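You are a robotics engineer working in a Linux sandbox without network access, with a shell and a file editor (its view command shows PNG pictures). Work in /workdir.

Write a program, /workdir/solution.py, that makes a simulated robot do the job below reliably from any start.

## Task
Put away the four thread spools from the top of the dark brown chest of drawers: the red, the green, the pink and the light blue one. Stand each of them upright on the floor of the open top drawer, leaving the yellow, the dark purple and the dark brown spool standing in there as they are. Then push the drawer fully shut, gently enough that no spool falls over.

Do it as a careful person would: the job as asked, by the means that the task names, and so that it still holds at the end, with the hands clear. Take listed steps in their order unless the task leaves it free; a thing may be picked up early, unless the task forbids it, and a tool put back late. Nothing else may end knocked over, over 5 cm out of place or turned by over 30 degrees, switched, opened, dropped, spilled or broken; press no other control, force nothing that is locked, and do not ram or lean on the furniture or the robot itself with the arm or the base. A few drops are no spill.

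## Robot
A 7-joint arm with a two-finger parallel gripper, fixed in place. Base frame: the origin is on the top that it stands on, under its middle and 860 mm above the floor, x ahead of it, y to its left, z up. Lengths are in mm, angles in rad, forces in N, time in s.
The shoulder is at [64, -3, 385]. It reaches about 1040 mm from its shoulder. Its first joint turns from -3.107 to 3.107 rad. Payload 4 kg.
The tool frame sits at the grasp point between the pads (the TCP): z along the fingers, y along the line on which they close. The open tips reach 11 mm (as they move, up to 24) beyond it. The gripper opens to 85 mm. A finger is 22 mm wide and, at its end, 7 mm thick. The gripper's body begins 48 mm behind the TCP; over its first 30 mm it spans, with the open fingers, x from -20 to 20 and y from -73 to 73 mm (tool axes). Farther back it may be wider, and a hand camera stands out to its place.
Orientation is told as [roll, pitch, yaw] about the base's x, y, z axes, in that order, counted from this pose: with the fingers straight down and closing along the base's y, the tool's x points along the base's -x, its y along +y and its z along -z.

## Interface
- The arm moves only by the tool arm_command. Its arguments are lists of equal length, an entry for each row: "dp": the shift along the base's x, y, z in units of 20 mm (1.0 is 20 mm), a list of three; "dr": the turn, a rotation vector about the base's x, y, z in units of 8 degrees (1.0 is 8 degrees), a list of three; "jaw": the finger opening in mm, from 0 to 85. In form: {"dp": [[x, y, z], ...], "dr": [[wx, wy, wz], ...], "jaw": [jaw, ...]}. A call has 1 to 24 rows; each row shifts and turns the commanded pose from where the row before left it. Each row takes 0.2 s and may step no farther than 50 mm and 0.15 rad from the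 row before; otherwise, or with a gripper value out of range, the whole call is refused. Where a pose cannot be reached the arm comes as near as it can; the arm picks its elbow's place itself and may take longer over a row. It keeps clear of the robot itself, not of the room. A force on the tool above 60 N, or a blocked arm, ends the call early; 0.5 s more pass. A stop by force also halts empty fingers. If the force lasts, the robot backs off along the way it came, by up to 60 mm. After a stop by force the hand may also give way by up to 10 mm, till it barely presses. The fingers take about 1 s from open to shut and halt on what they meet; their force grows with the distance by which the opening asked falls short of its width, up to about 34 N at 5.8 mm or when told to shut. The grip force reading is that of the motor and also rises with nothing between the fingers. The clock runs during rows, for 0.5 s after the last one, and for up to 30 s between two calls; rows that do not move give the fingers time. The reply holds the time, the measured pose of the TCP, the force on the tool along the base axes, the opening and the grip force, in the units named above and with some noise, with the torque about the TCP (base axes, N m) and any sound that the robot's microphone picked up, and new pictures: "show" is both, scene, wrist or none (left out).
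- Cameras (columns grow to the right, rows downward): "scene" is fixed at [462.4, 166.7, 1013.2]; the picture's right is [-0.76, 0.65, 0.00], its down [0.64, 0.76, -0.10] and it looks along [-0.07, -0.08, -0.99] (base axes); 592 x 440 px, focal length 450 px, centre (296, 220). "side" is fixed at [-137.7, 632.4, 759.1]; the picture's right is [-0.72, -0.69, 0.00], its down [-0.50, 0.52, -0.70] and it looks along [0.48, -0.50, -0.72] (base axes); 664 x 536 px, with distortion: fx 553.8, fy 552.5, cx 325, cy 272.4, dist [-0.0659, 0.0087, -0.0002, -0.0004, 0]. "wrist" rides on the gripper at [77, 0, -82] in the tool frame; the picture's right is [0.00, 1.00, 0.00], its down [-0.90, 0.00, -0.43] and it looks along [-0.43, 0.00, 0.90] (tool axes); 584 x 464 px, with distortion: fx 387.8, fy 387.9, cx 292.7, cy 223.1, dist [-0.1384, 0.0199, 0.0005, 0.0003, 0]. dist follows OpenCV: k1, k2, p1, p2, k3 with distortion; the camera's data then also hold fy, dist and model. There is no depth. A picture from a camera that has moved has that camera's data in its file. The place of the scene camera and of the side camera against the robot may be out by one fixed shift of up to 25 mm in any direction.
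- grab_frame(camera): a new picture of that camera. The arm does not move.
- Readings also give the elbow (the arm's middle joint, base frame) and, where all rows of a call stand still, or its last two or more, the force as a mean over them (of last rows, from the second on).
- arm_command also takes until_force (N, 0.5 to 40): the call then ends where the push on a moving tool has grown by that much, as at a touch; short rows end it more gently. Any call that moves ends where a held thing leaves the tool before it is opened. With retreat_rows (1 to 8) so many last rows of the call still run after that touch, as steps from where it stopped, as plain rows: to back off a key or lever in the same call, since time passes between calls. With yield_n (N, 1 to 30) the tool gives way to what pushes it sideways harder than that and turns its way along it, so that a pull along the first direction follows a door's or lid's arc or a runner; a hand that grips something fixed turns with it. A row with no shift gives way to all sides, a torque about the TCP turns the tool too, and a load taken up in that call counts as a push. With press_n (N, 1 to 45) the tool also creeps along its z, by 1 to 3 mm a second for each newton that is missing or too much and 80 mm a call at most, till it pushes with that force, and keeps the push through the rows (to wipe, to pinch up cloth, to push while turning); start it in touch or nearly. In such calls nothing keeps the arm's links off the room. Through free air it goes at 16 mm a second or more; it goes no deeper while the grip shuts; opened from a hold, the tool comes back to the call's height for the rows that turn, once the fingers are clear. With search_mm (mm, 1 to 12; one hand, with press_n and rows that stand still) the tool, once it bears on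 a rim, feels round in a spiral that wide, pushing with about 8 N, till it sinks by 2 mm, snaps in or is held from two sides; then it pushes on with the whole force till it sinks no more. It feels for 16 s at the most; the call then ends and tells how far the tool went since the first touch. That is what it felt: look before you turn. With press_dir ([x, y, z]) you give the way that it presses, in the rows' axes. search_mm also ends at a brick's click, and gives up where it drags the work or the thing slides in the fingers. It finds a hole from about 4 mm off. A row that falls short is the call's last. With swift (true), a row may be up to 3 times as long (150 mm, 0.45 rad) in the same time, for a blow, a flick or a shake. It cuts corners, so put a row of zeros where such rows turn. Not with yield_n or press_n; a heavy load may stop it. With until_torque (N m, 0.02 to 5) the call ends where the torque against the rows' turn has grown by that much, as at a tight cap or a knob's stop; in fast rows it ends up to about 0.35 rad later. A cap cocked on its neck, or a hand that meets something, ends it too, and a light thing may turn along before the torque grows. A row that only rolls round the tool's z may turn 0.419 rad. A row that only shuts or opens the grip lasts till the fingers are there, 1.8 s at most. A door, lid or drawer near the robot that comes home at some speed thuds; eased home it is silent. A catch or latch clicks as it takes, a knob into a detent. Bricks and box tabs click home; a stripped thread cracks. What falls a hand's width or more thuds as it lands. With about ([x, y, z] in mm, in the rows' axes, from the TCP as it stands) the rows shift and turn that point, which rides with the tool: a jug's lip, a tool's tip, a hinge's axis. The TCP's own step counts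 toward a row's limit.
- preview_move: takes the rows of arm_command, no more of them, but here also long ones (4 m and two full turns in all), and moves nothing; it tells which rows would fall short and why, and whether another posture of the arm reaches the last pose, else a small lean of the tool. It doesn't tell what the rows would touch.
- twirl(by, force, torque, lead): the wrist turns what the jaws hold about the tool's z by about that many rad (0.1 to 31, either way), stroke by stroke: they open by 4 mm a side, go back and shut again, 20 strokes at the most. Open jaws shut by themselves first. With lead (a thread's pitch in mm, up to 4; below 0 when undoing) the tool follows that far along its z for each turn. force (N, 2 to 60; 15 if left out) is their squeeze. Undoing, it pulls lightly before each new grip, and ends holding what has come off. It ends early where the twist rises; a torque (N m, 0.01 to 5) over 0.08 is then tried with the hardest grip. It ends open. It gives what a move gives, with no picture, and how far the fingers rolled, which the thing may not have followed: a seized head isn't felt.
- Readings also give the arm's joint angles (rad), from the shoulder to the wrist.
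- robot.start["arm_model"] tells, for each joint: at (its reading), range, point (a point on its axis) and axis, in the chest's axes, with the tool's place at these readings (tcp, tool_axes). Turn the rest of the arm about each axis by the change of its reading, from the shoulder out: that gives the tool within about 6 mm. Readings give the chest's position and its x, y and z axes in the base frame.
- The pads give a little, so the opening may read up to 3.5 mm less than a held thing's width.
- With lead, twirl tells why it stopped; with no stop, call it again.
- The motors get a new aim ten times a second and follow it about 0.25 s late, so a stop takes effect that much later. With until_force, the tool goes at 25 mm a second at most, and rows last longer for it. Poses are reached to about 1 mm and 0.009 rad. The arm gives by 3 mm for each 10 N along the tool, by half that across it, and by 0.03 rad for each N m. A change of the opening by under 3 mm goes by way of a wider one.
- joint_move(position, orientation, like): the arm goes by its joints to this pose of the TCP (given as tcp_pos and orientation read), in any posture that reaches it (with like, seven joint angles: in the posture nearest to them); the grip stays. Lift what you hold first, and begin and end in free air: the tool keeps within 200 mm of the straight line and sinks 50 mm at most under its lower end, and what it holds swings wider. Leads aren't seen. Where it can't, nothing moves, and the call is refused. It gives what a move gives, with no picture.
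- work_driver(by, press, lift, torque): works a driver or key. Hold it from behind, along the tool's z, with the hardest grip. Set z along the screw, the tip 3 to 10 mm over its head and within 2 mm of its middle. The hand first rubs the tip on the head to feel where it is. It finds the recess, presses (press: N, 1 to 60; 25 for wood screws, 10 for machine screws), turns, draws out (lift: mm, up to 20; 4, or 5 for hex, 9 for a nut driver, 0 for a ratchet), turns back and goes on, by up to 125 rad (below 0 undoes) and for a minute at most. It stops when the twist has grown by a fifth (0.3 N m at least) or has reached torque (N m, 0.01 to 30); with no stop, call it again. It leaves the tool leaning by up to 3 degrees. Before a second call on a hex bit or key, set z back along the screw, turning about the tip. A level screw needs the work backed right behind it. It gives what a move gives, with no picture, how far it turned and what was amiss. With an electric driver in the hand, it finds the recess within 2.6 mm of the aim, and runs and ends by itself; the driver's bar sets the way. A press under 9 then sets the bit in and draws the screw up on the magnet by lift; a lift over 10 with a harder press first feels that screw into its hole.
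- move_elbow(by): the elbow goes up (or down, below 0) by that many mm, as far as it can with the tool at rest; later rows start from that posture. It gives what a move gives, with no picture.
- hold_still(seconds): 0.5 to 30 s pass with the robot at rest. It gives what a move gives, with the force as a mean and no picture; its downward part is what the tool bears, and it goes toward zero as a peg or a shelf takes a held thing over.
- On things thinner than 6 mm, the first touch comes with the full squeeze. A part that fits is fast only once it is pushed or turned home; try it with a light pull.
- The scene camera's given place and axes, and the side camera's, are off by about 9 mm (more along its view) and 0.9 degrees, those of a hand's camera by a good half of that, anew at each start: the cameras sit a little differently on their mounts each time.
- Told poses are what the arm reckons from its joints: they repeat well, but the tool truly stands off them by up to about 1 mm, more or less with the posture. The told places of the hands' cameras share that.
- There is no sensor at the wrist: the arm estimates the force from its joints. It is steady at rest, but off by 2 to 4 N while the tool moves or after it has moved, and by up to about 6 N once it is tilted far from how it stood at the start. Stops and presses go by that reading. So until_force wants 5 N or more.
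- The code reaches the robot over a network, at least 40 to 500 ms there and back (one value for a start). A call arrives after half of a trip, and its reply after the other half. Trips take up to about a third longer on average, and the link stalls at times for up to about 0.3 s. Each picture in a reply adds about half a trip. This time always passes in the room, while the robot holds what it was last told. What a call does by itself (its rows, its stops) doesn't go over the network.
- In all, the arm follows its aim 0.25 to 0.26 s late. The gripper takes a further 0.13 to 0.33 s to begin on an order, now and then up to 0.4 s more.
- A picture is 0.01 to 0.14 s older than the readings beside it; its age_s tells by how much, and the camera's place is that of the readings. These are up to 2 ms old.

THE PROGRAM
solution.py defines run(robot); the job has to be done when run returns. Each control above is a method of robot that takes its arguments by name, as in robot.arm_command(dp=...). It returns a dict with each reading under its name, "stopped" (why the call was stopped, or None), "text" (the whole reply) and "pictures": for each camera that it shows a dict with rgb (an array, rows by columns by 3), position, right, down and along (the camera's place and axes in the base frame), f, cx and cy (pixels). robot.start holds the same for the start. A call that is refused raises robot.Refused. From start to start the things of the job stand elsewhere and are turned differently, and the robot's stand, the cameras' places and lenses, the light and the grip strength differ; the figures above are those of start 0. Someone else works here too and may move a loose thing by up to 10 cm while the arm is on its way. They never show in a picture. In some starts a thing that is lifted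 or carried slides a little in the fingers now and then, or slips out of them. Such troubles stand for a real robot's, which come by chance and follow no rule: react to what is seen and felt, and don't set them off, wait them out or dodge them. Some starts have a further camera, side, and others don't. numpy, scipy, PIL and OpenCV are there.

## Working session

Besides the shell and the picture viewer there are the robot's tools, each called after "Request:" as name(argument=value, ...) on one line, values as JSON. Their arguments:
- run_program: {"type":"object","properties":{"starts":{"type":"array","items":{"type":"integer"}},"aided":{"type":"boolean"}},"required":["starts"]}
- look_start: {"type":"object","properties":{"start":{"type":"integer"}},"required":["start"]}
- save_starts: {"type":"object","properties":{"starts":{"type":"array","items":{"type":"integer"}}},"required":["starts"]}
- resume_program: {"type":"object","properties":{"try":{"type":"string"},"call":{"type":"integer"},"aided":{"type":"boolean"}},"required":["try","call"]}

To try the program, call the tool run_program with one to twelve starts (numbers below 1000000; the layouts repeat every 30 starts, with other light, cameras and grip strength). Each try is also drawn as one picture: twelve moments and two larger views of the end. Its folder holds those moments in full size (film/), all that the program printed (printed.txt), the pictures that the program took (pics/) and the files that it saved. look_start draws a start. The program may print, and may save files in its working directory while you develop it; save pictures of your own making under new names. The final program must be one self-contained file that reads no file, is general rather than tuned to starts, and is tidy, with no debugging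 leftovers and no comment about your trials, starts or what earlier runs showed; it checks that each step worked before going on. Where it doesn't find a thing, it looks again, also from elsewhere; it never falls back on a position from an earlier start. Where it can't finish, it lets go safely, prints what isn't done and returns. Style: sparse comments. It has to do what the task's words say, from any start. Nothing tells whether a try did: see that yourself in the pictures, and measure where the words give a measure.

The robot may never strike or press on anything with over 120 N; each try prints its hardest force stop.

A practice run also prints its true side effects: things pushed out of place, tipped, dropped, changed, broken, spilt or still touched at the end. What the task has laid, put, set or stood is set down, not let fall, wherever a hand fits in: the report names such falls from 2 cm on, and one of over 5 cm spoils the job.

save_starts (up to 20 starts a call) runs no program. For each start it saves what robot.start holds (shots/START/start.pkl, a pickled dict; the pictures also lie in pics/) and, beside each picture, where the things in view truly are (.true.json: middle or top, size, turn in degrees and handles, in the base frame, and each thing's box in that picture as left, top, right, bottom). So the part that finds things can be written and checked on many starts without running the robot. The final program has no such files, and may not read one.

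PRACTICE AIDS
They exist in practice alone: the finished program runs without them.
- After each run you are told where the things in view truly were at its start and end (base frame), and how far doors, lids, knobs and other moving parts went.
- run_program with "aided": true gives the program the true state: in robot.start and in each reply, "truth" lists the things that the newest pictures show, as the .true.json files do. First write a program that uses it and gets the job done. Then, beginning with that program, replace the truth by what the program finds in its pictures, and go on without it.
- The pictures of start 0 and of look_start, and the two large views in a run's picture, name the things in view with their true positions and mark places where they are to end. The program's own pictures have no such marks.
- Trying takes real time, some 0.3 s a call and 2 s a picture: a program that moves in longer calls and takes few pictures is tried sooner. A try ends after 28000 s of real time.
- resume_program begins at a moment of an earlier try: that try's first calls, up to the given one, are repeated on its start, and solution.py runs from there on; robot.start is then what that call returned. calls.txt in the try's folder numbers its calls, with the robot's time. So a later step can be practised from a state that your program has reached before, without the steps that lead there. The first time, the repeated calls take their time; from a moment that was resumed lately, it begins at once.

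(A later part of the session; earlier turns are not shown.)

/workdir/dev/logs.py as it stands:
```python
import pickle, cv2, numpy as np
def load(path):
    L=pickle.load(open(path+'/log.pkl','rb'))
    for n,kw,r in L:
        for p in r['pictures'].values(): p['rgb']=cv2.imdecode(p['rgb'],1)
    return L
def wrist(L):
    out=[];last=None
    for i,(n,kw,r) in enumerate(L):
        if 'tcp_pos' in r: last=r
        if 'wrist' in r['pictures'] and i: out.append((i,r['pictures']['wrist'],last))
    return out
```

```bash
cd /workdir && cat dev/parts/b_view.py dev/parts/d_room.py dev/parts/g_plan.py
```

```text
class View:
    """A picture with its camera."""

    def __init__(self, picture):
        self.rgb = picture["rgb"]
        self.lens = np.array([[picture["f"], 0, picture["cx"]],
                              [0, picture.get("fy", picture["f"]), picture["cy"]], [0, 0, 1]])
        self.dist = np.array(picture.get("dist", np.zeros(5)), float)
        axes = np.array([picture["right"], picture["down"], picture["along"]], float).T
        self.told = np.array(picture["position"], float), Rotation.from_matrix(axes).as_matrix()
        self.eye, self.axes = self.told
        self.free = np.ones(self.rgb.shape[:2], np.float32)
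        self.balance(np.zeros(3))

    def correct(self, mount):
        eye, axes = self.told
        self.eye = eye + axes @ mount[:3]
        self.axes = axes @ Rotation.from_rotvec(mount[3:]).as_matrix()

    def balance(self, cast):
        self.log = np.log(cv2.GaussianBlur(self.rgb.astype(np.float32), (0, 0), 0.7) + 6)
        self.log -= np.float32(cast)
        self.light = self.log.mean(2)
        self.warmth = self.log[..., 0] - self.log[..., 2]
        self.chroma = self.log[..., ::2] - self.log[..., 1:2] - GREY
        self.threads = {}

    def thread(self, colour):
        """How much each pixel looks like thread of a colour, from 0 to 1."""
        if not self.threads:
            hue = np.arctan2(self.chroma[..., 1], self.chroma[..., 0])
            strength = np.hypot(self.chroma[..., 0], self.chroma[..., 1])
            off_wood = np.minimum(np.abs(wrap(hue - HUES["dark brown"])), np.pi / 2)
            vivid = soft(strength * np.sin(off_wood), 0.14, 0.24)
            for name, own in HUES.items():
                shade = soft(strength, 0.1, 0.16) * (1 - vivid) if name == "dark brown" else vivid
                self.threads[name] = shade * soft(np.abs(wrap(hue - own)), 0.6, 0.45)
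        return self.threads[colour]

    def neutral(self):
        """Log colour of the brighter, least warm parts of the picture."""
        bright = (self.light > np.median(self.light)) & (self.rgb.max(2) < 250)
        cool = self.warmth <= np.percentile(self.warmth[bright], 35)
        return np.median(self.log[bright & cool], 0)

    def mask_fingers(self, tcp, axes, jaw):
        rows, cols = self.free.shape
        rays = self.rays(lattice(np.arange(0, rows, 4), np.arange(0, cols, 4))[:, ::-1]) @ axes
        eye = (self.eye - tcp) @ axes
        hidden = np.zeros(len(rays), bool)
        for side in (14, -14):
            hit = eye + rays * ((side - eye[0]) / np.minimum(rays[:, :1], -1e-6))
            reach = np.where(hit[:, 2] > finger_tip(jaw) - 32, 22, 60)
            across = np.abs(hit[:, 1]) - jaw / 2
            hidden |= (hit[:, 2] < finger_tip(jaw) + 5) & (across > -2) & (across < reach)
            hidden |= hit[:, 2] < -44
        small = (~hidden).reshape((rows + 3) // 4, -1).astype(np.float32)
        self.free = cv2.resize(small, (cols, rows), interpolation=cv2.INTER_NEAREST)

    def without(self, spools, margin):
        """The mask of usable pixels, less those that these spools take up."""
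        free = self.free.copy()
        for spool in spools:
            outline = cv2.convexHull(self.project(spool.rims(margin)).astype(np.int32))
            cv2.fillConvexPoly(free, outline, 0)
        return free

    def project(self, points):
        d = (points - self.eye) @ self.axes
        depth = np.maximum(d[..., 2], 1e-3)
        x, y = d[..., 0] / depth, d[..., 1] / depth
        k1, k2, p1, p2, k3 = self.dist
        r = np.minimum(x * x + y * y, 2)
        gain = 1 + r * (k1 + r * (k2 + r * k3))
        x, y = (x * gain + 2 * p1 * x * y + p2 * (r + 2 * x * x),
                y * gain + 2 * p2 * x * y + p1 * (r + 2 * y * y))
        return np.stack([x, y], -1) * self.lens.diagonal()[:2] + self.lens[:2, 2]

    def rays(self, pixels):
        flat = cv2.undistortPointsIter(np.array(pixels, float).reshape(-1, 1, 2), self.lens,
                                       self.dist, None, None, (3, 20, 1e-6)).reshape(-1, 2)
        return np.c_[flat, np.ones(len(flat))] @ self.axes.T

    def sample(self, image, points):
        """The image's values where the points appear; 0 outside the picture."""
        pixels = np.clip(self.project(points), -9, 9999).reshape(-1, 2).astype(np.float32)
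        padded = np.resize(pixels, (len(pixels) // 512 + 1, 512, 2))
        values = cv2.remap(image, padded, None, cv2.INTER_LINEAR)
        values = values.reshape((-1,) + image.shape[2:])[:len(pixels)]
        return values.reshape(points.shape[:-1] + image.shape[2:])

    def sees(self, points):
        return self.sample(self.free, points) > 0.99


def locate_chest(views):
    """Rough frame of the chest from its colours, and how well they match (up to 1)."""
    cell = 10.0
    span = np.arange(-1200, 1201, cell)
    ground = lattice(span, span, [0]).reshape(len(span), len(span), 3)
    maps, seen = 0, 0
    for view in views:
        neutral = view.neutral()
        warmth = view.warmth - (neutral[0] - neutral[2])
        wood = soft(warmth, 0.12, 0.25) * soft(warmth, 0.72, 0.58) * soft(
            neutral.mean() - view.light, 0.25, 0.5)
        grey = soft(warmth, 0.25, 0.15) * soft(neutral.mean() - view.light, 0.9, 0.6)
        kinds = np.dstack([wood, grey, soft(warmth, 0.58, 0.72)]) * view.free[..., None]
        maps = maps + view.sample(kinds, ground)
        seen = seen + view.sample(view.free, ground)
    maps = maps / np.maximum(seen, 1)[..., None]

    u, v = np.meshgrid(np.arange(-560, 561, cell), np.arange(-520, 521, cell), indexing="ij")
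    top = (np.abs(u) < HALF_LENGTH) & (v < 0) & (v > -DEPTH)
    inside = (np.abs(u) < 360) & (v > 0) & (v < 150)
    beyond = (v > 360) | ((np.abs(u) > HALF_LENGTH) & (v > -100))
    pattern = np.dstack([np.where(top, 1.0, np.where(v < 150, -1.5, 0)), 1.0 * inside - 0.5 * top,
                         0.5 * beyond - 1.0 * top - 1.0 * inside]).astype(np.float32)
    # The robot stands on the top, which bounds where the chest's origin can lie.
    us, vs = np.arange(-HALF_LENGTH, HALF_LENGTH + 1, cell), np.arange(0, DEPTH + 1, cell)
    area = lattice(np.arange(us[0] + u.min(), us[-1] + u.max() + 1, cell),
                   np.arange(vs[0] + v.min(), vs[-1] + v.max() + 1, cell), [0])
    best = (-np.inf, None)
    for yaw in np.radians(np.arange(-180, 180, 1.5)):
        at = ((area @ spin(yaw).T)[:, 1::-1] - span[0]) / cell
        at = at.reshape(len(us) + u.shape[0] - 1, -1, 2).astype(np.float32)
        match = cv2.matchTemplate(cv2.remap(maps, at, None, cv2.INTER_LINEAR), pattern, cv2.TM_CCORR)
        i, j = np.unravel_index(match.argmax(), match.shape)
        if match[i, j] > best[0]:
            best = match[i, j], Frame(*(spin(yaw) @ [us[i], vs[j], 0])[:2], yaw)
    return best[1], best[0] / (top.sum() + inside.sum())


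def corner_distance(*gaps):
    """Signed distance to a solid, from the signed gaps to its square sides."""
    outside = np.sqrt(sum(np.maximum(gap, 0) ** 2 for gap in gaps))
    return outside + np.minimum(np.maximum.reduce(gaps), 0)


def box_distance(xyz, *spans):
    return corner_distance(*(np.maximum(a - c, c - b) for c, (a, b) in zip(xyz, spans)))


def components(points):
    return np.ascontiguousarray(np.moveaxis(points, -1, 0), np.float32)


def stand_distance(points):
    """Distance to the robot's foot, plate, column and mast."""
    x, y, z = at = components(points)
    return np.minimum.reduce([corner_distance(np.hypot(x, y) - 115, z - 70, -z),
                              box_distance(at, (-90, 123), (-135, 219), (68, 104)),
                              corner_distance(np.hypot(x - 60, y) - 65, z - 450, 70 - z),
                              corner_distance(np.hypot(x + 43, y - 168) - 32, 70 - z)])


def hand_spheres(jaw):
    """The hand as rows of (x, y, z, radius) in the tool frame."""
    tip, half = finger_tip(jaw), jaw / 2
    pads = [(x, s * (half + 6.5), tip - back, 7.5)
            for x in (-5, 5) for s in (-1, 1) for back in (6, 19, 32)]
    links = [(x, s * y, z, 13.5) for x in (-7, 7) for s in (-1, 1)
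             for y, z in ((half + 16, tip - 42), (half / 2 + 37, tip / 2 - 59), (55, -76))]
    palm = [(0, y, z, 23) for y in (-24, 0, 24) for z in (-68, -92)]
    body = [(0, 0, z, 42) for z in (-122, -145, -170, -200, -230)] + [(0, 0, -270, 50), (0, 0, -310, 60)]
    extras = [(85, 0, -96, 26), (52, 0, -118, 18), (-42, 0, -93, 20), (-42, 0, -110, 20),
              (66, -33, -152, 19), (66, 0, -152, 19), (66, 33, -152, 19)]
    return np.array(pads + links + palm + body + extras, float)


class Room:
    """What stands around the hand."""

    def __init__(self, chest, out, kettle=None):
        self.chest, self.out, self.kettle, self.spools = chest, out, kettle, []

    def without(self, spool):
        room = Room(self.chest, self.out, self.kettle)
        room.spools = [other for other in self.spools if other is not spool]
        return room

    def furniture_distance(self, points, lift=0.0):
        """With lift, the top and the drawer's floor count as that much lower."""
        u, v, z = components(self.chest.local(points))
        at, lifted = (np.abs(u), v, z), (np.abs(u), v, z + np.float32(lift))
        face = self.out + FRONT_SHUT
        back, front = face - 382, face - FRONT_THICK
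        return np.minimum.reduce([
            box_distance((at[0], v, np.where(z > 0, lifted[2], z)),
                         (-1e3, HALF_LENGTH), (-DEPTH, 0), (-SLAB, 0)),
            box_distance(lifted, (-1e3, 440), (back, front), (-900, FLOOR)),
            box_distance(at, (-1e3, 452), (front, face), (-250, FRONT_TOP)),
            box_distance(at, (-1e3, 440), (front - 10, front), (-250, WALL_TOP)),
            box_distance(at, (HALF_INSIDE, 440), (back, front), (-250, WALL_TOP)),
            box_distance(at, (-1e3, 452), (-DEPTH, back), (-900, -SLAB)),
            box_distance(at, (430, 452), (-DEPTH, -30), (-900, -SLAB)),
            box_distance(at, (222, 258), (face, face + 30), (-155, -119))])

    def kettle_distance(self, points):
        if self.kettle is None:
            return np.full(points.shape[:-1], 1e3, np.float32)
        x, y, z = at = components(self.kettle.local(points))
        radial = np.hypot(x, y)
        switch = 0.5 * x - 0.866 * y, 0.866 * x + 0.5 * y, z
        return np.minimum.reduce([
            corner_distance(radial - 82 + 0.095 * z, z - 222, -z),
            corner_distance(radial - 90, z - 24, -z),
            box_distance(at, (-28, 2), (-15, 15), (200, 239)),
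            box_distance(at, (60, 142), (-13, 13), (46, 208)),
            box_distance(at, (-90, -50), (-22, 22), (175, 214)),
            box_distance(switch, (80, 132), (-16, 16), (28, 48))])

    def solid_distance(self, points, lift=0.0):
        return np.minimum.reduce([self.furniture_distance(points, lift), self.kettle_distance(points),
                                  stand_distance(points)])

    def distance(self, points, lift=0.0):
        at, (u, v, _) = components(points), components(self.chest.local(points))
        wall, lamp = v + DEPTH - 35, corner_distance(u + 150, v + 260)
        gaps = [wall, lamp, self.solid_distance(points, lift)]
        for spool in self.spools:
            offset = at - np.float32(spool.centre).reshape((3,) + (1,) * u.ndim)
            along = np.tensordot(np.float32(spool.axis), offset, 1)
            radial = np.sqrt(np.maximum((offset ** 2).sum(0) - along ** 2, 0))
            gaps.append(corner_distance(radial - RADIUS, np.abs(along) - HEIGHT / 2))
        return np.minimum.reduce(gaps)

    def clearance(self, poses, jaw, held=None, landing=False):
        """Gap round the hand and its spool at each pose; to land, the fingers may near the ground."""
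        spheres = hand_spheres(jaw)
        if held is not None:
            spheres = np.vstack([np.r_[held.centre + s * held.axis, 17] for s in (-12, 0, 12)] + [spheres])
        lift = 28.0 * landing * (spheres[:, 3] < 18)
        points = poses[..., None, :3] + spheres[:, :3] @ np.swapaxes(tool_axes(poses), -1, -2)
        return (self.distance(points, lift) - spheres[:, 3]).min(-1)

    def bears(self, spool):
        """Whether a spool's place lies on the top or on the drawer's floor."""
        u, v, _ = self.chest.local(spool.centre)
        if spool.inside:
            return abs(u) < HALF_INSIDE and self.out - 394 < v < self.out - 44
        at = spool.centre[None]
        return (abs(u) < HALF_LENGTH + 6 and -DEPTH < v < 6 and (u > -170 or v > -280)
                and self.kettle_distance(at)[0] > 3)

    def in_sight(self, view, points):
        """Which points are in the picture and not behind something solid."""
        steps = np.arange(10, 380, 12.0)[:, None]
        line = points[..., None, :] + unit(view.eye - points)[..., None, :] * steps
        past = steps[:, 0] > np.linalg.norm(view.eye - points, axis=-1)[..., None]
        return view.sees(points) & ((self.solid_distance(line) > 0) | past).all(-1)


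HOVER, OVERHEAD, GRIP_HEIGHT = 75.0, 105.0, 29.0
ROOMY, TIGHT, PUSH_JAW = 20.0, 8.0, 30.0
# A pose in the free air over the drawer, in the chest's frame.
HUB = (60, 110, 380, 0.3, 0.0)

# A spool that is let go on its rim rights itself from up to 32 degrees off upright.
STAND_UP = np.radians(75)

# The hand tilts by swing before it sets the spool down. With stands false, the grasp
# only serves to lay a fallen spool where it can be stood up.
Grasp = namedtuple("Grasp", "pose jaw swing stands")


def grasp_families(spool):
    """Sets of candidate grasps, each with their merits."""
    if spool.upright:
        turns = np.radians(lattice(range(0, 360, 15), range(-56, 41, 8)))
        poses = np.c_[np.tile(spool.centre + UP * (GRIP_HEIGHT - HEIGHT / 2), (len(turns), 1)), turns]
        return [(Grasp(poses, jaw, 0.0, True), merit - 14 * np.abs(turns[:, 1]))
                for jaw, merit in ((50, 0), (38, -9))]
    families, azimuth = [], np.arctan2(spool.axis[1], spool.axis[0])
    # To stand a spool up, the hand leans towards its top.
    for sides, tilts, jaw, swing in (([0], np.r_[10:41:5], 42, -STAND_UP),
                                     ([180], np.r_[-65:-29:5], 42, STAND_UP),
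                                     ([0, 180], np.r_[-50:41:10], 40, 0.0),
                                     ([90, 270], np.r_[-50:41:5], 58, 0.0)):
        side, tilt, x = lattice(np.radians(sides), np.radians(tilts), [-7, -3, 3, 7]).T
        # The spool's middle in the tool frame when the fingers end just short of the ground.
        z = (finger_depth(26, tilt) + 2.5 - RADIUS - x * np.sin(tilt)) / np.cos(tilt)
        poses = np.c_[np.tile(spool.centre, (len(x), 1)), azimuth + side, tilt]
        poses[:, :3] -= np.einsum("nij,nj->ni", tool_axes(poses), np.c_[x, 0 * x, z])
        merit = -0.8 * z - (10 * np.abs(tilt + swing / 2) if swing else 6 * np.abs(tilt))
        families.append((Grasp(poses[z < 19], jaw, swing, bool(swing)), merit[z < 19]))
    return families


def landing_height(held, tilt):
    """How high the TCP is when the spool in a hand of that tilt meets the ground."""
    spool = held.carried_to(np.r_[0, 0, 0, 0, tilt])
    return spool.foot - spool.centre[2]


def approach(poses):
    return np.stack([backed_off(poses, distance) for distance in np.linspace(0, HOVER, 6)])


def descent(poses):
    return np.stack([raised(poses, height) for height in np.linspace(0, OVERHEAD, 5)])


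def ways_up(pose, height):
    """The pose at a height: straight above and, from deep in the drawer, back along the fingers."""
    rise = max(height - pose[2], 0)
    ways = [raised(pose, rise)]
    if pose[2] < WALL_TOP / 2 and rise > 0 and 0.2 < abs(pose[4]) < 1:
        ways.append(backed_off(pose, rise / np.cos(pose[4])))
    return ways


class Planner:
    """Finds grasps, free places and paths that the arm can follow."""

    def __init__(self, arm, room):
        self.arm, self.room = arm, room

    def paths(self, start, goal):
        chest, turn = self.room.chest, wrap(goal[3] - start[3])
        for end in (start[3] + turn, start[3] + turn - np.sign(turn) * 2 * np.pi):
            goal = np.r_[goal[:3], end, goal[4]]
            yield [start, goal]
            for height in {max(h, min(start[2], goal[2])) for h in (-115, 0, 60, 100, 180, 290, 350)}:
                for a, b in product(ways_up(start, height), ways_up(goal, height)):
                    yield [start, a, b, goal]
                    ua, ub = np.clip(chest.local([a[:3], b[:3]])[:, 0], -100, 400)
                    for u, v in ((ua, 110), (ub, 110), (100, 110), (ub, -10)):
                        via = chest.world([u, v, max(a[2], b[2])])
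                        first, second = np.r_[via, a[3:]], np.r_[via, b[3:]]
                        for between in ([first], [second], [first, second]):
                            yield [start, a, *between, b, goal]

    def cost(self, path, held):
        """A path's length, with a toll for carrying a spool over others."""
        cost = stride(path[:-1], path[1:]).sum() + 20 * len(path)
        others = [spool.centre[:2] for spool in self.room.spools]
        if held is not None and others:
            gaps = np.linalg.norm(densify(path, 25.0)[:, None, :2] - others, axis=2)
            cost += 5 * np.maximum(60 - gaps.min(0), 0).sum()
        return cost

    def clear_paths(self, start, goal, jaw, held=None):
        """The paths on which the hand touches nothing: roomy before tight, short before long."""
        room = self.room
        ends = room.clearance(np.array([start, goal]), jaw, held).min()
        paths = sorted(map(np.array, self.paths(start, goal)), key=lambda path: self.cost(path, held))
        for wanted in (min(ROOMY, ends - 1), min(TIGHT, ends - 1)):
            paths, trying = [], paths
            for path in trying:
                poses = densify(path)
                if all(room.clearance(poses[::step], jaw, held).min() >= wanted for step in (5, 1)):
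                    yield path
                else:
                    paths.append(path)

    def route(self, joints, start, goal, jaw, held=None, onward=()):
        """A clear path that the arm can follow, and the joints after it and after any onward poses."""
        arm = self.arm
        paths = (path for path in self.clear_paths(start, goal, jaw, held)
                 if arm.within_reach(np.vstack(np.array_split(densify(path), 8)[1:])).all())
        for path in islice(paths, 20):
            end = arm.track(joints, np.vstack([path] + [path[-1] + pose - goal for pose in onward]), self.room)
            if end is not None:
                return path, end
        return None, None

    def grasps(self, spool, stands):
        """Grasps of a spool with room for the hand, the best first."""
        arm, room, found = self.arm, self.room.without(spool), []
        for family, merit in grasp_families(spool):
            if family.stands != stands:
                continue
            way = approach(family.pose)
            gap = room.clearance(way, family.jaw, landing=True).min(0)
            merit = merit + np.minimum(gap, 26) - 1.5 * np.abs(wrap(way[0, :, 3] - arm.bearing(way[0])))
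            for i in np.flatnonzero((gap > 2.5) & arm.within_reach(way).all(0)):
                pose = family.pose[i]
                tilt = pose[4] + family.swing
                if landing_height(spool.in_hand(pose), tilt) > finger_depth(26, tilt) + 2:
                    found.append((merit[i], family._replace(pose=pose)))
        return [grasp for _, grasp in sorted(found, key=lambda entry: -entry[0])]

    def free_places(self, home):
        """Places on the drawer's floor, apart from each other, with their merits."""
        room, chest = self.room, self.room.chest
        if home is None:
            local = lattice(range(-200, 380, 15), np.arange(50, room.out - 90, 15), [FLOOR])
            merit = -0.15 * np.abs(local[:, 1] - (room.out - 40) / 2) - 0.02 * np.abs(local[:, 0] - 80)
        else:
            shifts = lattice(range(-30, 31, 10), range(-30, 31, 10), [0])
            local = np.r_[chest.local(home)[:2], FLOOR] + shifts
            merit = -2 * np.linalg.norm(shifts, axis=1)
        places = chest.world(local)
        others = [spool.centre[:2] for spool in room.spools if spool.inside] + [(1e4, 0)]
        apart = np.linalg.norm(places[:, None, :2] - others, axis=2).min(1)
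        merit, chosen = merit + np.minimum(apart, 90), []
        for i in np.argsort(-merit):
            if apart[i] > 42 and all(np.linalg.norm(places[i] - places[j]) > 28 for j in chosen):
                chosen.append(i)
        return places[chosen[:36]], merit[chosen[:36]]

    def settings(self, grasp, held, home):
        """Poses that set the held spool on the drawer's floor, the best first."""
        room, tilt = self.room, grasp.pose[4] + grasp.swing
        places, worth = self.free_places(home if grasp.stands else None)
        index, turns = lattice(range(len(places)), room.chest.yaw + np.radians(np.arange(0, 360, 30))).T
        index = index.astype(int)
        poses = np.c_[places[index], turns, np.full(len(turns), tilt)]
        poses[:, :2] -= (tool_axes(poses) @ held.centre)[:, :2]
        poses[:, 2] += landing_height(held, tilt)
        way = np.vstack([descent(poses), approach(poses)[2::3]])
        gap = room.clearance(way, grasp.jaw, held, landing=True).min(0)
        merit = np.minimum(gap, 28) + 0.5 * worth[index] - 2 * np.abs(wrap(turns - grasp.pose[3]))
        order = np.argsort(-merit)
        return poses[order][((gap > TIGHT) & self.arm.within_reach(way).all(0))[order]]

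    def plan_setting(self, joints, start, grasp, held, home):
        """A pose to set the held spool down in; one that is laid has to be fit to stand up next."""
        poses = self.settings(grasp, held, home)
        if not grasp.stands:
            choices = np.array([len(self.grasps(held.carried_to(pose), True)) for pose in poses[:120]])
            poses = poses[[i for i in np.argsort(-choices, kind="stable") if choices[i]]]
        for pose in poses[:14]:
            onward = [pose, backed_off(pose, HOVER)]
            path, _ = self.route(joints, start, raised(pose, OVERHEAD), grasp.jaw, held, onward)
            if path is not None and (grasp.stands or self.can_stand_up(held.carried_to(pose), home)):
                return pose
        return None

    def first_feasible(self, joints, start, spool, grasps, home):
        """The first grasp that the arm can reach and from which it can go on to set the spool down."""
        later = Planner(self.arm, self.room.without(spool))
        for grasp in grasps:
            hover, held = backed_off(grasp.pose, HOVER), spool.in_hand(grasp.pose)
            _, after = self.route(joints, start, hover, grasp.jaw, onward=[grasp.pose, hover])
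            if after is not None and later.plan_setting(after, hover, grasp, held, home) is not None:
                return grasp
        return None

    def can_stand_up(self, spool, home):
        hub, grasps = self.room.chest.pose(*HUB), self.grasps(spool, True)[:5]
        return self.first_feasible(self.arm.posture(hub), hub, spool, grasps, home) is not None

    def plan_grasp(self, spool, home):
        grasps = self.grasps(spool, True)[:20] + self.grasps(spool, False)[:20]
        return self.first_feasible(self.arm.joints, self.arm.pose, spool, grasps, home)

    def plan_push(self):
        """The poses before the drawer's front and at the end of a push, and how far out that leaves it.

        The hand has to lean to get under the top's edge. Where the arm is too short for that,
        an upright hand pushes the drawer half way first.
        """
        arm, room = self.arm, self.room
        for lean, height, left in ((0.5, -72, 0.0), (-0.65, -72, 0.0), (0.08, -45, room.out * 0.4)):
            touch = FRONT_SHUT + finger_depth(PUSH_JAW, np.pi / 2 - abs(lean))
            after = Room(room.chest, left, room.kettle)
            for u in (0, 70, -70, 140, 190):
                start, end, near = (room.chest.pose(u, touch + v, height, np.sign(lean) * np.pi / 2, lean)
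                                    for v in (room.out + 35, left, left + 20))
                if after.clearance(near, PUSH_JAW) > 8 and \
                        self.route(arm.joints, arm.pose, start, PUSH_JAW, onward=[end])[0] is not None:
                    return start, end, left
        return None
```

```bash
cd /workdir && cat dev/parts/f_see.py; cat dev/build.sh dev/brief.sh dev/replay.py dev/rec.py
```

```text
def top_face(view, centre):
    """The middle of the bore, if a standing spool's top lies about there; else None."""
    spokes, radii = ring(32), np.arange(0, 8, 0.2)
    for _ in range(3):
        profile = view.sample(view.light, centre + spokes[:, None] * radii[:, None])
        rise = np.exp(profile[:, 4:]) - np.exp(profile[:, :-4])
        weight = np.maximum(rise - 0.5 * rise.max(1, keepdims=True), 0) + 1e-9
        edge = weight @ radii[2:-2] / weight.sum(1)
        design, trust = spokes + UP, np.ones(len(spokes))
        for _ in range(4):
            fit = np.linalg.lstsq(design * trust[:, None], edge * trust, rcond=None)[0]
            trust = 1 / np.hypot(1, (design @ fit - edge) / 0.3)
        centre = centre + fit * [1, 1, 0]
    disc = centre + spokes[:, None] * np.array([1.5, 6.5, 9, 11.5, 17.5])[:, None]
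    colours = view.sample(view.log, disc)
    light = colours.mean(2)
    face = np.median(colours[:, 1:4], (0, 1))
    good = (2.9 < fit[2] < 4.9 and np.mean(trust > 0.5) > 0.6
            and view.sees(disc[:, :4]).mean() > 0.9
            and face.mean() - np.median(light[:, 0]) > 0.22
            and np.mean(np.abs(light[:, 1:4] - face.mean()) < 0.25) > 0.88
            and -0.1 < face[0] - face[2] < 0.35
            and np.mean(np.linalg.norm(colours[:, 4] - colours[:, 3], axis=1) > 0.07) > 0.6)
    return centre if good else None


def thread_patches(view, centres, axes, margin=0.0):
    """For spools in these poses: points on the thread, and how many pixels show each."""
    centres, axes = centres[:, None, None], axes[:, None, None]
    axes = axes * np.where(((view.eye - centres) * axes).sum(-1, keepdims=True) < 0, -1, 1)
    across = unit(np.cross(axes, view.eye - centres))
    turn = np.linspace(-1.5, 1.5, 15)[:, None, None]
    along = np.linspace(margin - THREAD_END, THREAD_END, 14)[:, None]
    corners = centres + along * axes + THREAD_RADIUS * (np.cos(turn) * np.cross(across, axes)
                                                        + np.sin(turn) * across)
    points, pixels = (corners[:, 1:, 1:] + corners[:, :-1, :-1]) / 2, view.project(corners)
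    a, b = pixels[:, 1:, 1:] - pixels[:, :-1, :-1], pixels[:, 1:, :-1] - pixels[:, :-1, 1:]
    area = np.maximum(a[..., 0] * b[..., 1] - a[..., 1] * b[..., 0], 0) / 2
    way, off_flange = view.eye - points, points - centres - THREAD_END * axes
    reach = -(off_flange * axes).sum(-1) / np.maximum((way * axes).sum(-1), 1e-3)
    passing = np.linalg.norm(off_flange + way * reach[..., None], axis=-1)
    area = area * soft(passing - RADIUS - margin, -1, 1)
    return points.reshape(len(points), -1, 3), area.reshape(len(points), -1)


def colour_name(chroma):
    hue = np.arctan2(chroma[1], chroma[0])
    return min(HUES, key=lambda name: abs(wrap(hue - HUES[name])))


def thread_colour(view, room, spool):
    """The colour of the thread where a spool is thought to be, or None; and the pixels looked at."""
    points, area = (a[0] for a in thread_patches(view, spool.centre[None], spool.axis[None], 2.5))
    area = area * room.in_sight(view, points)
    if area.sum() < 30:
        return None, 0
    name = colour_name(area @ view.sample(view.chroma, points))
    share = area @ view.sample(view.thread(name), points) / area.sum()
    wood = name == "dark brown" and not spool.inside
    return (name if share > 0.35 and not wood else None), area.sum()


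def top_faces(view, chest):
    """The middles of the tops of upright spools in a picture, on the chest and in its drawer."""
    pattern = soft(np.hypot(*np.mgrid[-9:10, -9:10]), BORE - 1, BORE + 1)
    found = []
    for ground, span in ((0.0, (-DEPTH - 20, 70)), (FLOOR, (-130, 330))):
        us, vs = np.arange(-540, 540), np.arange(*span)
        plane = chest.world(lattice(us, vs, [ground + HEIGHT])).reshape(len(us), len(vs), 3)
        match = cv2.matchTemplate(view.sample(view.light, plane), pattern, cv2.TM_CCOEFF_NORMED)
        peaks = plane[9:-9, 9:-9][(match > 0.62) & (match == cv2.dilate(match, np.ones((15, 15))))]
        found += [top_face(view, peak) for peak in peaks[view.sees(peaks)]]
    return [centre for centre in found if centre is not None]


def standing_spools(view, room):
    found = []
    for top in top_faces(view, room.chest):
        spool = Spool(top - UP * HEIGHT / 2)
        if room.bears(spool) and room.in_sight(view, top):
            spool.colour, pixels = thread_colour(view, room, spool)
            spool.evidence = pixels if spool.colour else 0
            if spool.colour or pixels < 200:
                found.append(spool)
    return found


def fit_thread(view, patch, free, centre, lying):
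    """The spool near a place whose thread best covers a patch, and their overlap (up to 1)."""
    steps = lattice(range(-2, 3), range(-2, 3), range(-2, 3) if lying else [0])
    best = np.r_[centre[:2], 0]
    for shift, turn in ((5, 0.63), (3.5, 0.2), (2, 0.1), (0.8, 0.04), (0.3, 0.015)):
        trials = best + steps * [shift, shift, turn]
        centres = np.c_[trials[:, :2], np.full(len(trials), centre[2])]
        axes = level(trials[:, 2]) if lying else np.tile(UP, (len(trials), 1))
        points, area = thread_patches(view, centres, axes)
        both, model = ((area * view.sample(image, points)).sum(1) for image in (patch, free))
        overlap = both / (model + patch.sum() - both)
        i = overlap.argmax()
        best = trials[i]
    return Spool(centres[i], axes[i]), overlap[i]


def lying_spools(view, room, standing):
    """The spools that lie on their side in a picture, beside those known to stand."""
    free, found = view.without(standing, 1.5), []
    for name in HUES:
        mask = view.thread(name) * free
        count, labels, stats, middles = cv2.connectedComponentsWithStats((mask > 0.5).astype(np.uint8))
        for i in np.flatnonzero(stats[1:, cv2.CC_STAT_AREA] > 100) + 1:
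            ray, pixels = view.rays(middles[i])[0], stats[i, cv2.CC_STAT_AREA]
            for ground in (FLOOR,) if name == "dark brown" else (0.0, FLOOR):
                depth = (ground + RADIUS - view.eye[2]) / min(ray[2], -1e-3)
                centre = view.eye + ray * depth
                if not (depth > 0 and 300 < pixels * (depth / view.lens[0, 0]) ** 2 < 1600
                        and room.bears(Spool(centre)) and room.in_sight(view, centre)
                        and colour_name(view.chroma[labels == i].mean(0)) == name):
                    continue
                patch = mask * cv2.dilate((labels == i).astype(np.uint8), np.ones((5, 5)))
                spool, overlap = fit_thread(view, patch, free, centre, True)
                if overlap > 0.7 and view.sees(spool.rims()).mean() > 0.85:
                    higher = view.eye + ray * (ground + HEIGHT / 2 - view.eye[2]) / ray[2]
                    if overlap > fit_thread(view, patch, free, higher, False)[1] + 0.05:
                        found.append(Spool(spool.centre, spool.axis, name, pixels))
    return found


def visible_spools(view, room):
    standing = standing_spools(view, room)
    return standing + lying_spools(view, room, standing)


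def calibrate(views, chest):
    """The hand camera's shift and turn on its mount, from spools seen from several sides."""
    tops, sightings = [], []
    for index, view in enumerate(views):
        for top in top_faces(view, chest):
            near = [i for i, other in enumerate(tops) if np.linalg.norm(other - top) < 30]
            if not near:
                tops.append(top)
            sightings.append((index, near[0] if near else len(tops) - 1,
                              view.rays(view.project(top))[0] @ view.axes))
    if len(sightings) <= len(tops):
        return np.zeros(6)
    which, seen, rays = (np.array(column) for column in zip(*sightings))
    eyes, axes = (np.array(column) for column in zip(*(view.told for view in views)))
    tops, count = np.array(tops), 6 + 3 * len(views)
    spread = np.r_[[4.0] * 3, [0.008] * 3, [0.0025] * (count - 6)]

    def misfit(x):
        mount, wobble = np.split(x[:count] * spread, [6])
        turned = axes @ Rotation.from_rotvec(mount[3:] + wobble.reshape(-1, 3)).as_matrix()
        way = np.einsum("nij,nj->ni", turned[which], rays)
        eye, top = (eyes + axes @ mount[:3])[which], tops[seen]
        hit = eye + way * ((top[:, 2] - eye[:, 2]) / way[:, 2])[:, None]
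        miss = ((hit - top)[:, :2] - x[count:].reshape(-1, 2)[seen]).ravel() / 0.4
        return np.r_[np.sign(miss) * np.sqrt(4 * np.log1p(miss ** 2 / 4)), x[:count]]

    return least_squares(misfit, np.zeros(count + 2 * len(tops))).x[:6] * spread[:6]


def edge_offset(view, middle, normal, reach):
    """Where dark wood gives way to something lighter or of another hue, along a normal."""
    offsets = np.arange(-reach - 6, reach + 7.0)
    strip = np.linspace(-20, 20, 9)[:, None, None] * np.cross(UP, normal)
    points = middle + strip + offsets[:, None] * normal
    seen = view.sees(points).all(0)
    light, warmth = (np.median(view.sample(image, points), 0) for image in (view.light, view.warmth))
    kernel = np.r_[np.linspace(0.4, 1, 6), 0, -np.linspace(1, 0.4, 6)] / 4.2
    step = np.convolve(light, kernel, "valid") + np.abs(np.convolve(warmth, kernel, "valid"))
    inner = np.convolve(warmth, np.maximum(-kernel, 0), "valid")
    step *= (np.convolve(~seen, np.ones(13), "valid") == 0) & (inner > 0.15) & (inner < 0.62)
    return offsets[6:-6][step.argmax()] if step.max() > 0.3 else None


def refine_chest(views, chest):
    """The chest's frame fitted to the front edge and the ends of its top."""
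    edges = [((u, 0.0), (0, 1)) for u in range(-360, 400, 45)]
    edges += [((s * HALF_LENGTH, v), (s, 0)) for s in (-1, 1) for v in range(-390, -40, 45)]
    for reach in (75, 25, 8):
        points, normals, places = [], [], []
        for view in views:
            for place, normal in edges:
                place, normal = np.r_[place, 0.0], np.r_[normal, 0.0]
                if (chest.local(view.eye) - place) @ normal > 0:
                    place[2] = -SLAB
                offset = edge_offset(view, chest.world(place), chest.turn @ normal, reach)
                if offset is not None:
                    points.append(chest.world(place + offset * normal))
                    normals.append(normal)
                    places.append(place)
        if not points:
            return None

        def misfit(x):
            return ((Frame(*x).local(points) - places) * normals).sum(1)

        x = np.r_[chest.origin[:2], chest.yaw]
        for loss in ("soft_l1", "cauchy"):
            x = least_squares(misfit, x, loss=loss, f_scale=2, x_scale=[1, 1, 0.003]).x
        chest = Frame(*x)
    support = np.abs(normals)[np.abs(misfit(x)) < 4].sum(0)
    return chest if support[0] >= 4 and support[1] >= 10 else None


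def drawer_opening(views, chest):
    """How far the drawer stands out, from the top edge of its front; None if not seen."""
    found = []
    for view in views:
        for u in range(-360, 400, 45):
            middle = chest.world([u, 230 + FRONT_SHUT, FRONT_TOP])
            offset = edge_offset(view, middle, chest.turn[:, 1], 125)
            if offset is not None and chest.local(view.eye)[1] < 230 + offset:
                beyond = middle + np.outer(offset + np.arange(6, 30), chest.turn[:, 1])
                if np.median(view.sample(view.warmth, beyond)) > 0.6:
                    found.append(230 + offset)
    return float(np.median(found)) if len(found) >= 4 else None


def locate_kettle(views, chest):
    """The kettle's frame, x along its handle, from its black parts; None if there is none."""
    blacks = [soft(view.warmth, 0.24, 0.12) * soft(view.light, 4.6, 4.3) * view.free for view in views]

    def blackness(points, normals=None):
        total, weight = 0, 0
        for view, black in zip(views, blacks):
            seen = view.sample(view.free, points)
            if normals is not None:
                seen = seen * (((view.eye - points) * normals).sum(-1) > 0)
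            total = total + (view.sample(black, points) * (seen > 0)).sum(-1)
            weight = weight + seen.sum(-1)
        return total / (weight + 0.3 * points.shape[-2])

    spokes = ring(24)
    lid = np.vstack([spokes * 56, spokes[::2] * 30]) + UP * 214
    centres = chest.world(lattice(np.arange(-200, 420, 12), np.arange(-380, -50, 12), [0]))
    for step in (3, 1, 0):
        at = centres[:, None]
        score = (blackness(at + lid) - blackness(at + spokes * 72 + UP * 212)
                 + blackness(at + spokes * 85 + UP * 20, spokes) - blackness(at + spokes * 97, spokes))
        centre = centres[score.argmax()]
        centres = centre + step * lattice(range(-4, 5), range(-4, 5), [0])
    if score.max() < 0.6:
        return None
    parts = np.array([(100, 0, 196), (115, 0, 190), (124, 0, 165), (126, 0, 130), (127, 0, 95),
                      (112, 0, 62), (55, -95, 42), (60, -104, 42)])
    yaws = np.radians(np.arange(0, 360, 2))

    def turned(extra):
        return blackness(centre + parts @ np.swapaxes(spin(yaws + extra), 1, 2))

    score = turned(0) - (turned(0.2) + turned(-0.2)) / 2
    return Frame(*centre[:2], yaws[np.convolve(np.tile(score, 3), np.ones(5), "same")[180:360].argmax()])


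cd /workdir
if [ -n "$1" ]; then cat dev/parts/*.py "$@" > solution.py; else cat dev/parts/*.py | grep -v '^ *debug(' > solution.py; fi
python3 -m py_compile solution.py
# usage: sh dev/brief.sh runs/013_*
for r in "$@"; do echo "== $r"; grep -v "^[0-9]* *note\|travel.* [0-9]$\|hover shift \[ *-\?[0-2]\.[0-9]* *-\?[0-2]\.\|at grasp True [a-z]\|width 2[4-9]\|setting \[\|touch\|put_away.*swing=0.0, stands=True\|bearings\|click\|^2 regroup" $r/debug.txt | sed 's/Grasp(pose=array//; s/dark brown[^]]*-194\], //; s/dark purple[^]]*-194\], //; s/yellow[^]]*-194\], //; s/stopped in row.*got//' | cut -c1-170; done
import sys,time,glob,json,os,pickle; sys.path.insert(0,'/workdir/dev')
exec(''.join(open(f).read() for f in sorted(glob.glob('/workdir/dev/parts/[a-f]_*.py'))))
import truth,logs,viz
np.set_printoptions(suppress=True,linewidth=160)
def mkview(p,r):
    v=View(p); v.mask_fingers(np.array(r['tcp_pos']),Rotation.from_euler('xyz',r['orientation']).as_matrix()@LEVEL,r['grip_width']); return v
def pose_of(r):
    axes=Rotation.from_euler('xyz',r['orientation']).as_matrix()@LEVEL
    return np.r_[r['tcp_pos'],np.arctan2(axes[0,1],-axes[1,1]),np.arctan2(-axes[2,0],-axes[2,2])]
def session(run):
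    """room, log, generator of (call, view, reading)"""
    s=int(run.split('start')[1].strip('/')); d,a,R,mid,sp=truth.load(s%30); T=Frame(*(mid+R@[0,110,0])[:2],a)
    L=logs.load(run); W=logs.wrist(L); f=run+'/cal.pkl'
    if not os.path.exists(f):
        V=[mkview(p,r) for i,p,r in W[:6]]
        floor=T.world(lattice(range(-150,330,15),range(60,200,15),[FLOOR]))
        g=np.vstack([v.sample(v.log,floor)[v.sees(floor)] for v in V[:2]]); cast=np.median(g-g.mean(1,keepdims=True),0)-[0.02,0.01,-0.03]
        for v in V: v.balance(cast)
        pickle.dump((cast,calibrate(V,T)),open(f,'wb'))
    cast,m=pickle.load(open(f,'rb'))
    room=Room(T,300.); room.kettle=Frame(*T.world([268,-230,0])[:2],a+np.pi); room.truth=sp
    def gen():
        for i,p,r in W:
            v=mkview(p,r); v.balance(cast); v.correct(m); yield i,v,r
    return room,L,gen()


import pickle as _pickle, traceback as _tb
np.set_printoptions(suppress=True, linewidth=200)
_lines = []; _rec = None
def debug(*a):
    _lines.append('%d ' % (len(_rec.log) - 1 if _rec else 0) + ' '.join(str(x) for x in a))
Spool.__repr__ = lambda s: '%s%s%s' % (s.colour, s.centre.round().astype(int).tolist(), '' if s.upright else '@%.2f' % np.arctan2(s.axis[1], s.axis[0]))
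_run = run
class _Rec:
    def __init__(s, robot):
        s.r = robot; s.start = robot.start; s.Refused = robot.Refused; s.log = [('start', {}, s.pack(robot.start))]
    def pack(s, r):
        r = dict(r)
        r['pictures'] = {k: dict(v, rgb=cv2.imencode('.png', v['rgb'])[1]) for k, v in (r.get('pictures') or {}).items()}
        return r
    def __getattr__(s, name):
        def call(**kw):
            r = getattr(s.r, name)(**kw); s.log.append((name, kw, s.pack(r)))
            heard = [l for l in r['text'].split('\n') if l.startswith('heard')]
            if heard: debug(heard)
            if r.get('stopped') and 'changed by as much' not in r['stopped']: debug('STOP', name, r['stopped'][:90], r['tcp_pos'])
            return r
        return call
def run(robot):
    global _rec
    _rec = _Rec(robot)
    try: _run(_rec)
    except Exception: print(_tb.format_exc()[-700:]); debug(_tb.format_exc())
    _pickle.dump(_rec.log, open('log.pkl', 'wb'))
    open('debug.txt', 'w').write('\n'.join(_lines) + '\n')
```

```bash
cd /workdir && sed -n '/^1[01][0-9] /,$p' runs/014_start65/debug.txt | cut -c1-230 | head -70; sed -n 118,132p runs/014_start65/calls.txt | cut -c1-260
```

```text
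101   at grasp True light blue [-0.51 -0.04 -0.4   0.    0.01]
102   width 27.5
103   setting [  75.87  410.55 -187.85    1.83    0.14]
103 travel [ 75.87 410.55 -82.85   1.83   0.14] 2
105 vacated pink[139, 474, -194]
105 note [dark brown[-53, 306, -194]]
107   touch [ 0.3  0.5 -0.2  0.  -0. ] 27.5
110 note [dark purple[89, 320, -194], light blue[76, 410, -194]]
110 put_away green[174, 208, 22] Grasp(pose=array([174.01265946, 207.85940446,  29.        ,   0.52359878,   0.27925268]), jaw=50, swing=0.0, stands=True)
110 travel [191.92 218.2  101.09   0.52   0.28] 5
112 note [green[174, 207, 22], dark brown[-53, 307, -194]]
112   hover shift [-0.3 -0.4  0. ] 0.0
116   at grasp True green [ 0.17  1.03  0.1  -0.   -0.  ]
117   width 27.5
118   setting [ 139.77  474.68 -187.7     0.79    0.28]
118 travel [139.77 474.68 -82.7    0.79   0.28] 4
121 note []
124   touch [ 0.7  0.4 25.3  0.  -0. ] 25.9
127 vacated dark purple[89, 320, -194]
127 note [dark brown[-53, 306, -194], light blue[75, 410, -194], green[140, 476, -194], pink[225, 491, -194]]
127 put_away red[329, 261, 22] Grasp(pose=array([329.0129689 , 261.21117221,  29.        ,   2.0943951 ,   0.        ]), jaw=50, swing=0.0, stands=True)
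127 travel [329.01 261.21 104.     2.09   0.  ] 5
130 note [red[329, 261, 22]]
130   hover shift [ 0.3 -0.1  0. ] 0.0
134   at grasp True red [ 0.04 -0.84  0.1  -0.   -0.  ]
135   width 28.0
136   setting [ 320.09  610.71 -187.44    1.83    0.  ]
136 travel [320.09 610.71 -82.44   1.83   0.  ] 4
139 note [yellow[230, 561, -194]]
141   touch [ 0.2  0.3 -0.7 -0.  -0. ] 28.0
144 note [yellow[230, 561, -194], red[320, 611, -194]]
144 travel [ 90.38 459.49 290.     1.09  -0.1 ] 2
146 note [dark brown[-53, 307, -194], dark purple[89, 321, -194], light blue[76, 410, -194], green[140, 477, -194], pink[226, 492, -194], yellow[230, 562, -194]]
146 travel [260.07 615.07 290.     0.29  -0.2 ] 2
148 note [dark brown[-52, 307, -194], dark purple[89, 321, -194], light blue[76, 411, -194], green[141, 477, -194], pink[226, 492, -194], yellow[230, 562, -194], red[320, 612, -194]]
148 search [dark brown[-52, 307, -194], yellow[230, 562, -194], light blue[76, 411, -194], green[141, 477, -194], pink[226, 492, -194], red[320, 612, -194], dark purple[89, 321, -194]]
148 travel [-70.72 564.   -45.     2.36   0.08] 4
151 travel [ 33.39 459.9  -72.     2.36   0.5 ] 2
154 ['heard: click']
154   push 1.3 True stopped in row 16: the force on the tool changed by as much as was asked; the commanded pose now lies on the row's line, as far along as the tool got [-3.1, 1.2, -1.3]
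118 230.6 s arm_command
119 234.6 s arm_command
120 238.3 s arm_command
121 238.6 s grab_frame
122 241.7 s arm_command
123 243.2 s arm_command
124 244.7 s arm_command
125 246.2 s arm_command
126 248.6 s arm_command
127 248.8 s grab_frame
128 252.9 s arm_command
129 256.3 s arm_command
130 256.5 s grab_frame
131 257.7 s arm_command
132 259.2 s arm_command
```

```bash
cd /workdir && cat > /tmp/a.py <<'E'
import sys; sys.path.insert(0,'/workdir/dev')
import logs, numpy as np
L=logs.load('runs/014_start65')
for i in range(119,130):
    n,kw,r=L[i]
    print(i,n,{k:(len(v) if isinstance(v,list) else v) for k,v in kw.items()}, r.get('tcp_pos'), r.get('wrist_force'), r.get('grip_width'), r.get('stopped'))
    if 'dp' in kw: print('   sum dp', (20*np.array(kw['dp']).sum(0)).round(1))
E
python3 /tmp/a.py
```

```text
119 arm_command {'dp': 15, 'dr': 15, 'jaw': 15} [149.5, 429.6, 67.5] [0.7, 2.5, 3.1] 27.5 None
   sum dp [-42.1 212.1 -34. ]
120 arm_command {'dp': 15, 'dr': 15, 'jaw': 15} [140.1, 475.9, -83.3] [-0.3, 2.2, 1.2] 27.5 None
   sum dp [  -9.    45.5 -150. ]
121 grab_frame {'camera': 'wrist'} None None None None
122 arm_command {'dp': 7, 'dr': 7, 'jaw': 7} [140.5, 474.6, -162.4] [-0.1, 1.8, 1.7] 25.9 None
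   sum dp [ -0.3  -1.2 -79.4]
123 arm_command {'dp': 11, 'dr': 11, 'jaw': 11, 'until_force': 6} [140.5, 474.8, -162.4] [-0.3, 1.8, 1.6] 25.9 stopped in row 3: the force on the tool changed by as much as was asked; the commanded pose now lies on the row's line, as far along as the tool got
   sum dp [ -0.7   0.1 -34.3]
124 arm_command {'dp': 11, 'dr': 11, 'jaw': 11, 'until_force': 10} [140.5, 475.1, -162.4] [-0.6, 1.1, 2.2] 25.9 stopped in row 4: the force on the tool changed by as much as was asked; the commanded pose now lies on the row's line, as far along as the tool got
   sum dp [ -0.7  -0.1 -34.3]
125 arm_command {'dp': 1, 'dr': 1, 'jaw': 1} [140.0, 474.3, -162.4] [-0.3, 1.1, 2.3] 49.9 None
   sum dp [0 0 0]
126 arm_command {'dp': 8, 'dr': 8, 'jaw': 8} [154.9, 488.8, -90.1] [0.8, 0.5, 0.9] 49.9 None
   sum dp [14.5 14.6 72.1]
127 grab_frame {'camera': 'wrist'} None None None None
128 arm_command {'dp': 13, 'dr': 13, 'jaw': 13} [223.3, 366.7, 103.8] [-1.3, 1.5, 0.6] 49.9 None
   sum dp [  68.8 -122.3  194.1]
129 arm_command {'dp': 13, 'dr': 13, 'jaw': 13} [328.8, 261.4, 103.8] [-0.9, 1.5, 3.1] 49.9 None
   sum dp [ 105.3 -105.3    0. ]
```

```bash
cd /workdir && cat > /tmp/a.py <<'E'
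import sys; sys.path.insert(0,'/workdir/dev')
import logs, numpy as np, cv2
L=logs.load('runs/014_start65')
W={i:p for i,p,r in logs.wrist(L)}
print(sorted(W))
ims=[W[i]['rgb'] for i in (105,116,121,127)]
m=np.vstack([np.hstack(ims[:2]),np.hstack(ims[2:])])
cv2.imwrite('m1.png',m[...,::-1])
for i in range(116,127): print(i, L[i][2]['text'][:420].replace('\n',' | '))
E
python3 /tmp/a.py
```

```text
[6, 8, 10, 12, 14, 16, 18, 20, 24, 26, 28, 30, 32, 34, 36, 40, 47, 52, 54, 56, 58, 60, 64, 68, 73, 75, 79, 86, 89, 91, 93, 95, 97, 101, 105, 110, 112, 116, 121, 127, 130, 134, 139, 144, 146, 148]
116 taken
117 time: 228.1 | tcp_pos: [173.9, 208.5, 29.3] | orientation: [-0.004, -0.279, -2.611] | wrist_force: [0.6, 1.1, 2.2] | mean force: [0.42, 1.19, 2.26] | moment: [0.02, -0.05, 0.24] | grip_width: 27.5 | finger_force: 22.5 | joint angles: [0.846, 0.925, -0.103, 2.288, -0.134, 0.192, -0.253] | elbow: [286.2, 248.0, 638.9] | joints allow a turn about the tool's z of: [4.014, -4.712] | chest position: [0.0, -0.1, 384.8] | chest axes: [[1.0, 0.0, 0.
118 time: 230.6 | tcp_pos: [190.9, 217.1, 101.3] | orientation: [0.001, -0.28, -2.623] | wrist_force: [0.6, 2.1, -0.1] | moment: [-0.13, 0.1, 0.15] | grip_width: 27.5 | finger_force: 22.7 | joint angles: [0.845, 0.702, -0.075, 2.248, -0.124, 0.456, -0.271] | elbow: [244.0, 199.2, 706.8] | joints allow a turn about the tool's z of: [4.014, -4.712] | chest position: [0.0, -0.1, 384.8] | chest axes: [[1.0, 0.0, 0.0], [0.0, 1.0, 0.0], [0.0, 0.0, 
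119 time: 234.6 | tcp_pos: [149.5, 429.6, 67.5] | orientation: [0.0, -0.279, -2.403] | wrist_force: [0.7, 2.5, 3.1] | moment: [-0.16, 0.01, 0.08] | grip_width: 27.5 | finger_force: 22.7 | joint angles: [1.211, 0.953, -0.086, 1.625, -0.098, 0.812, -0.456] | elbow: [185.0, 318.9, 629.1] | joints allow a turn about the tool's z of: [3.316, -4.538] | chest position: [0.0, -0.1, 384.8] | chest axes: [[1.0, 0.0001, 0.0], [-0.0001, 1.0, 0.0], [0.0, 
120 time: 238.3 | tcp_pos: [140.1, 475.9, -83.3] | orientation: [0.007, -0.282, -2.356] | wrist_force: [-0.3, 2.2, 1.2] | moment: [-0.12, -0.08, 0.32] | grip_width: 27.5 | finger_force: 22.6 | joint angles: [1.271, 1.319, -0.08, 1.33, -0.079, 0.744, -0.449] | elbow: [186.0, 388.0, 489.9] | joints allow a turn about the tool's z of: [3.142, -4.189] | chest position: [0.0, -0.1, 384.8] | chest axes: [[1.0, 0.0, 0.0], [0.0, 1.0, 0.0], [0.0, 0.0,
121 taken
122 time: 241.7 | tcp_pos: [140.5, 474.6, -162.4] | orientation: [-0.003, -0.279, -2.353] | wrist_force: [-0.1, 1.8, 1.7] | moment: [-0.03, 0.13, 0.19] | grip_width: 25.9 | finger_force: 25.7 | joint angles: [1.265, 1.492, -0.086, 1.213, -0.079, 0.684, -0.426] | elbow: [190.8, 398.0, 417.9] | joints allow a turn about the tool's z of: [3.142, -4.189] | chest position: [0.0, -0.1, 384.8] | chest axes: [[1.0, 0.0, 0.0], [0.0, 1.0, 0.0], [0.0, 0
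123 time: 243.2 | tcp_pos: [140.5, 474.8, -162.4] | orientation: [-0.003, -0.279, -2.353] | wrist_force: [-0.3, 1.8, 1.6] | moment: [-0.01, 0.2, 0.21] | grip_width: 25.9 | finger_force: 25.9 | joint angles: [1.265, 1.492, -0.086, 1.211, -0.079, 0.684, -0.426] | elbow: [190.8, 398.0, 417.9] | joints allow a turn about the tool's z of: [3.142, -4.189] | chest position: [0.0, -0.1, 384.8] | chest axes: [[1.0, 0.0, 0.0], [0.0, 1.0, 0.0], [0.0, 0.
124 time: 244.7 | tcp_pos: [140.5, 475.1, -162.4] | orientation: [-0.003, -0.279, -2.353] | wrist_force: [-0.6, 1.1, 2.2] | moment: [-0.05, -0.03, 0.23] | grip_width: 25.9 | finger_force: 26.0 | joint angles: [1.265, 1.492, -0.086, 1.21, -0.079, 0.686, -0.426] | elbow: [190.8, 398.0, 417.9] | joints allow a turn about the tool's z of: [3.142, -4.189] | chest position: [0.0, -0.1, 384.8] | chest axes: [[1.0, 0.0, 0.0], [0.0, 1.0, 0.0], [0.0, 0
125 time: 246.2 | tcp_pos: [140.0, 474.3, -162.4] | orientation: [0.005, -0.277, -2.354] | wrist_force: [-0.3, 1.1, 2.3] | mean force: [-0.32, 1.14, 2.44] | moment: [0.23, -0.09, 0.36] | grip_width: 49.9 | finger_force: 0.1 | joint angles: [1.274, 1.492, -0.079, 1.213, -0.077, 0.686, -0.435] | elbow: [187.9, 399.1, 419.0] | joints allow a turn about the tool's z of: [3.142, -4.189] | chest position: [0.0, -0.1, 384.8] | chest axes: [[1.0, 0.0, 
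126 time: 248.6 | tcp_pos: [154.9, 488.8, -90.1] | orientation: [-0.002, -0.277, -2.358] | wrist_force: [0.8, 0.5, 0.9] | moment: [0.17, 0.16, 0.1] | grip_width: 49.9 | finger_force: 0.1 | joint angles: [1.25, 1.351, -0.082, 1.26, -0.073, 0.777, -0.435] | elbow: [195.0, 388.0, 477.0] | joints allow a turn about the tool's z of: [3.142, -4.189] | chest position: [0.0, -0.1, 384.8] | chest axes: [[1.0, 0.0, 0.0], [0.0, 1.0, 0.0], [0.0, 0.0, 1.0
```

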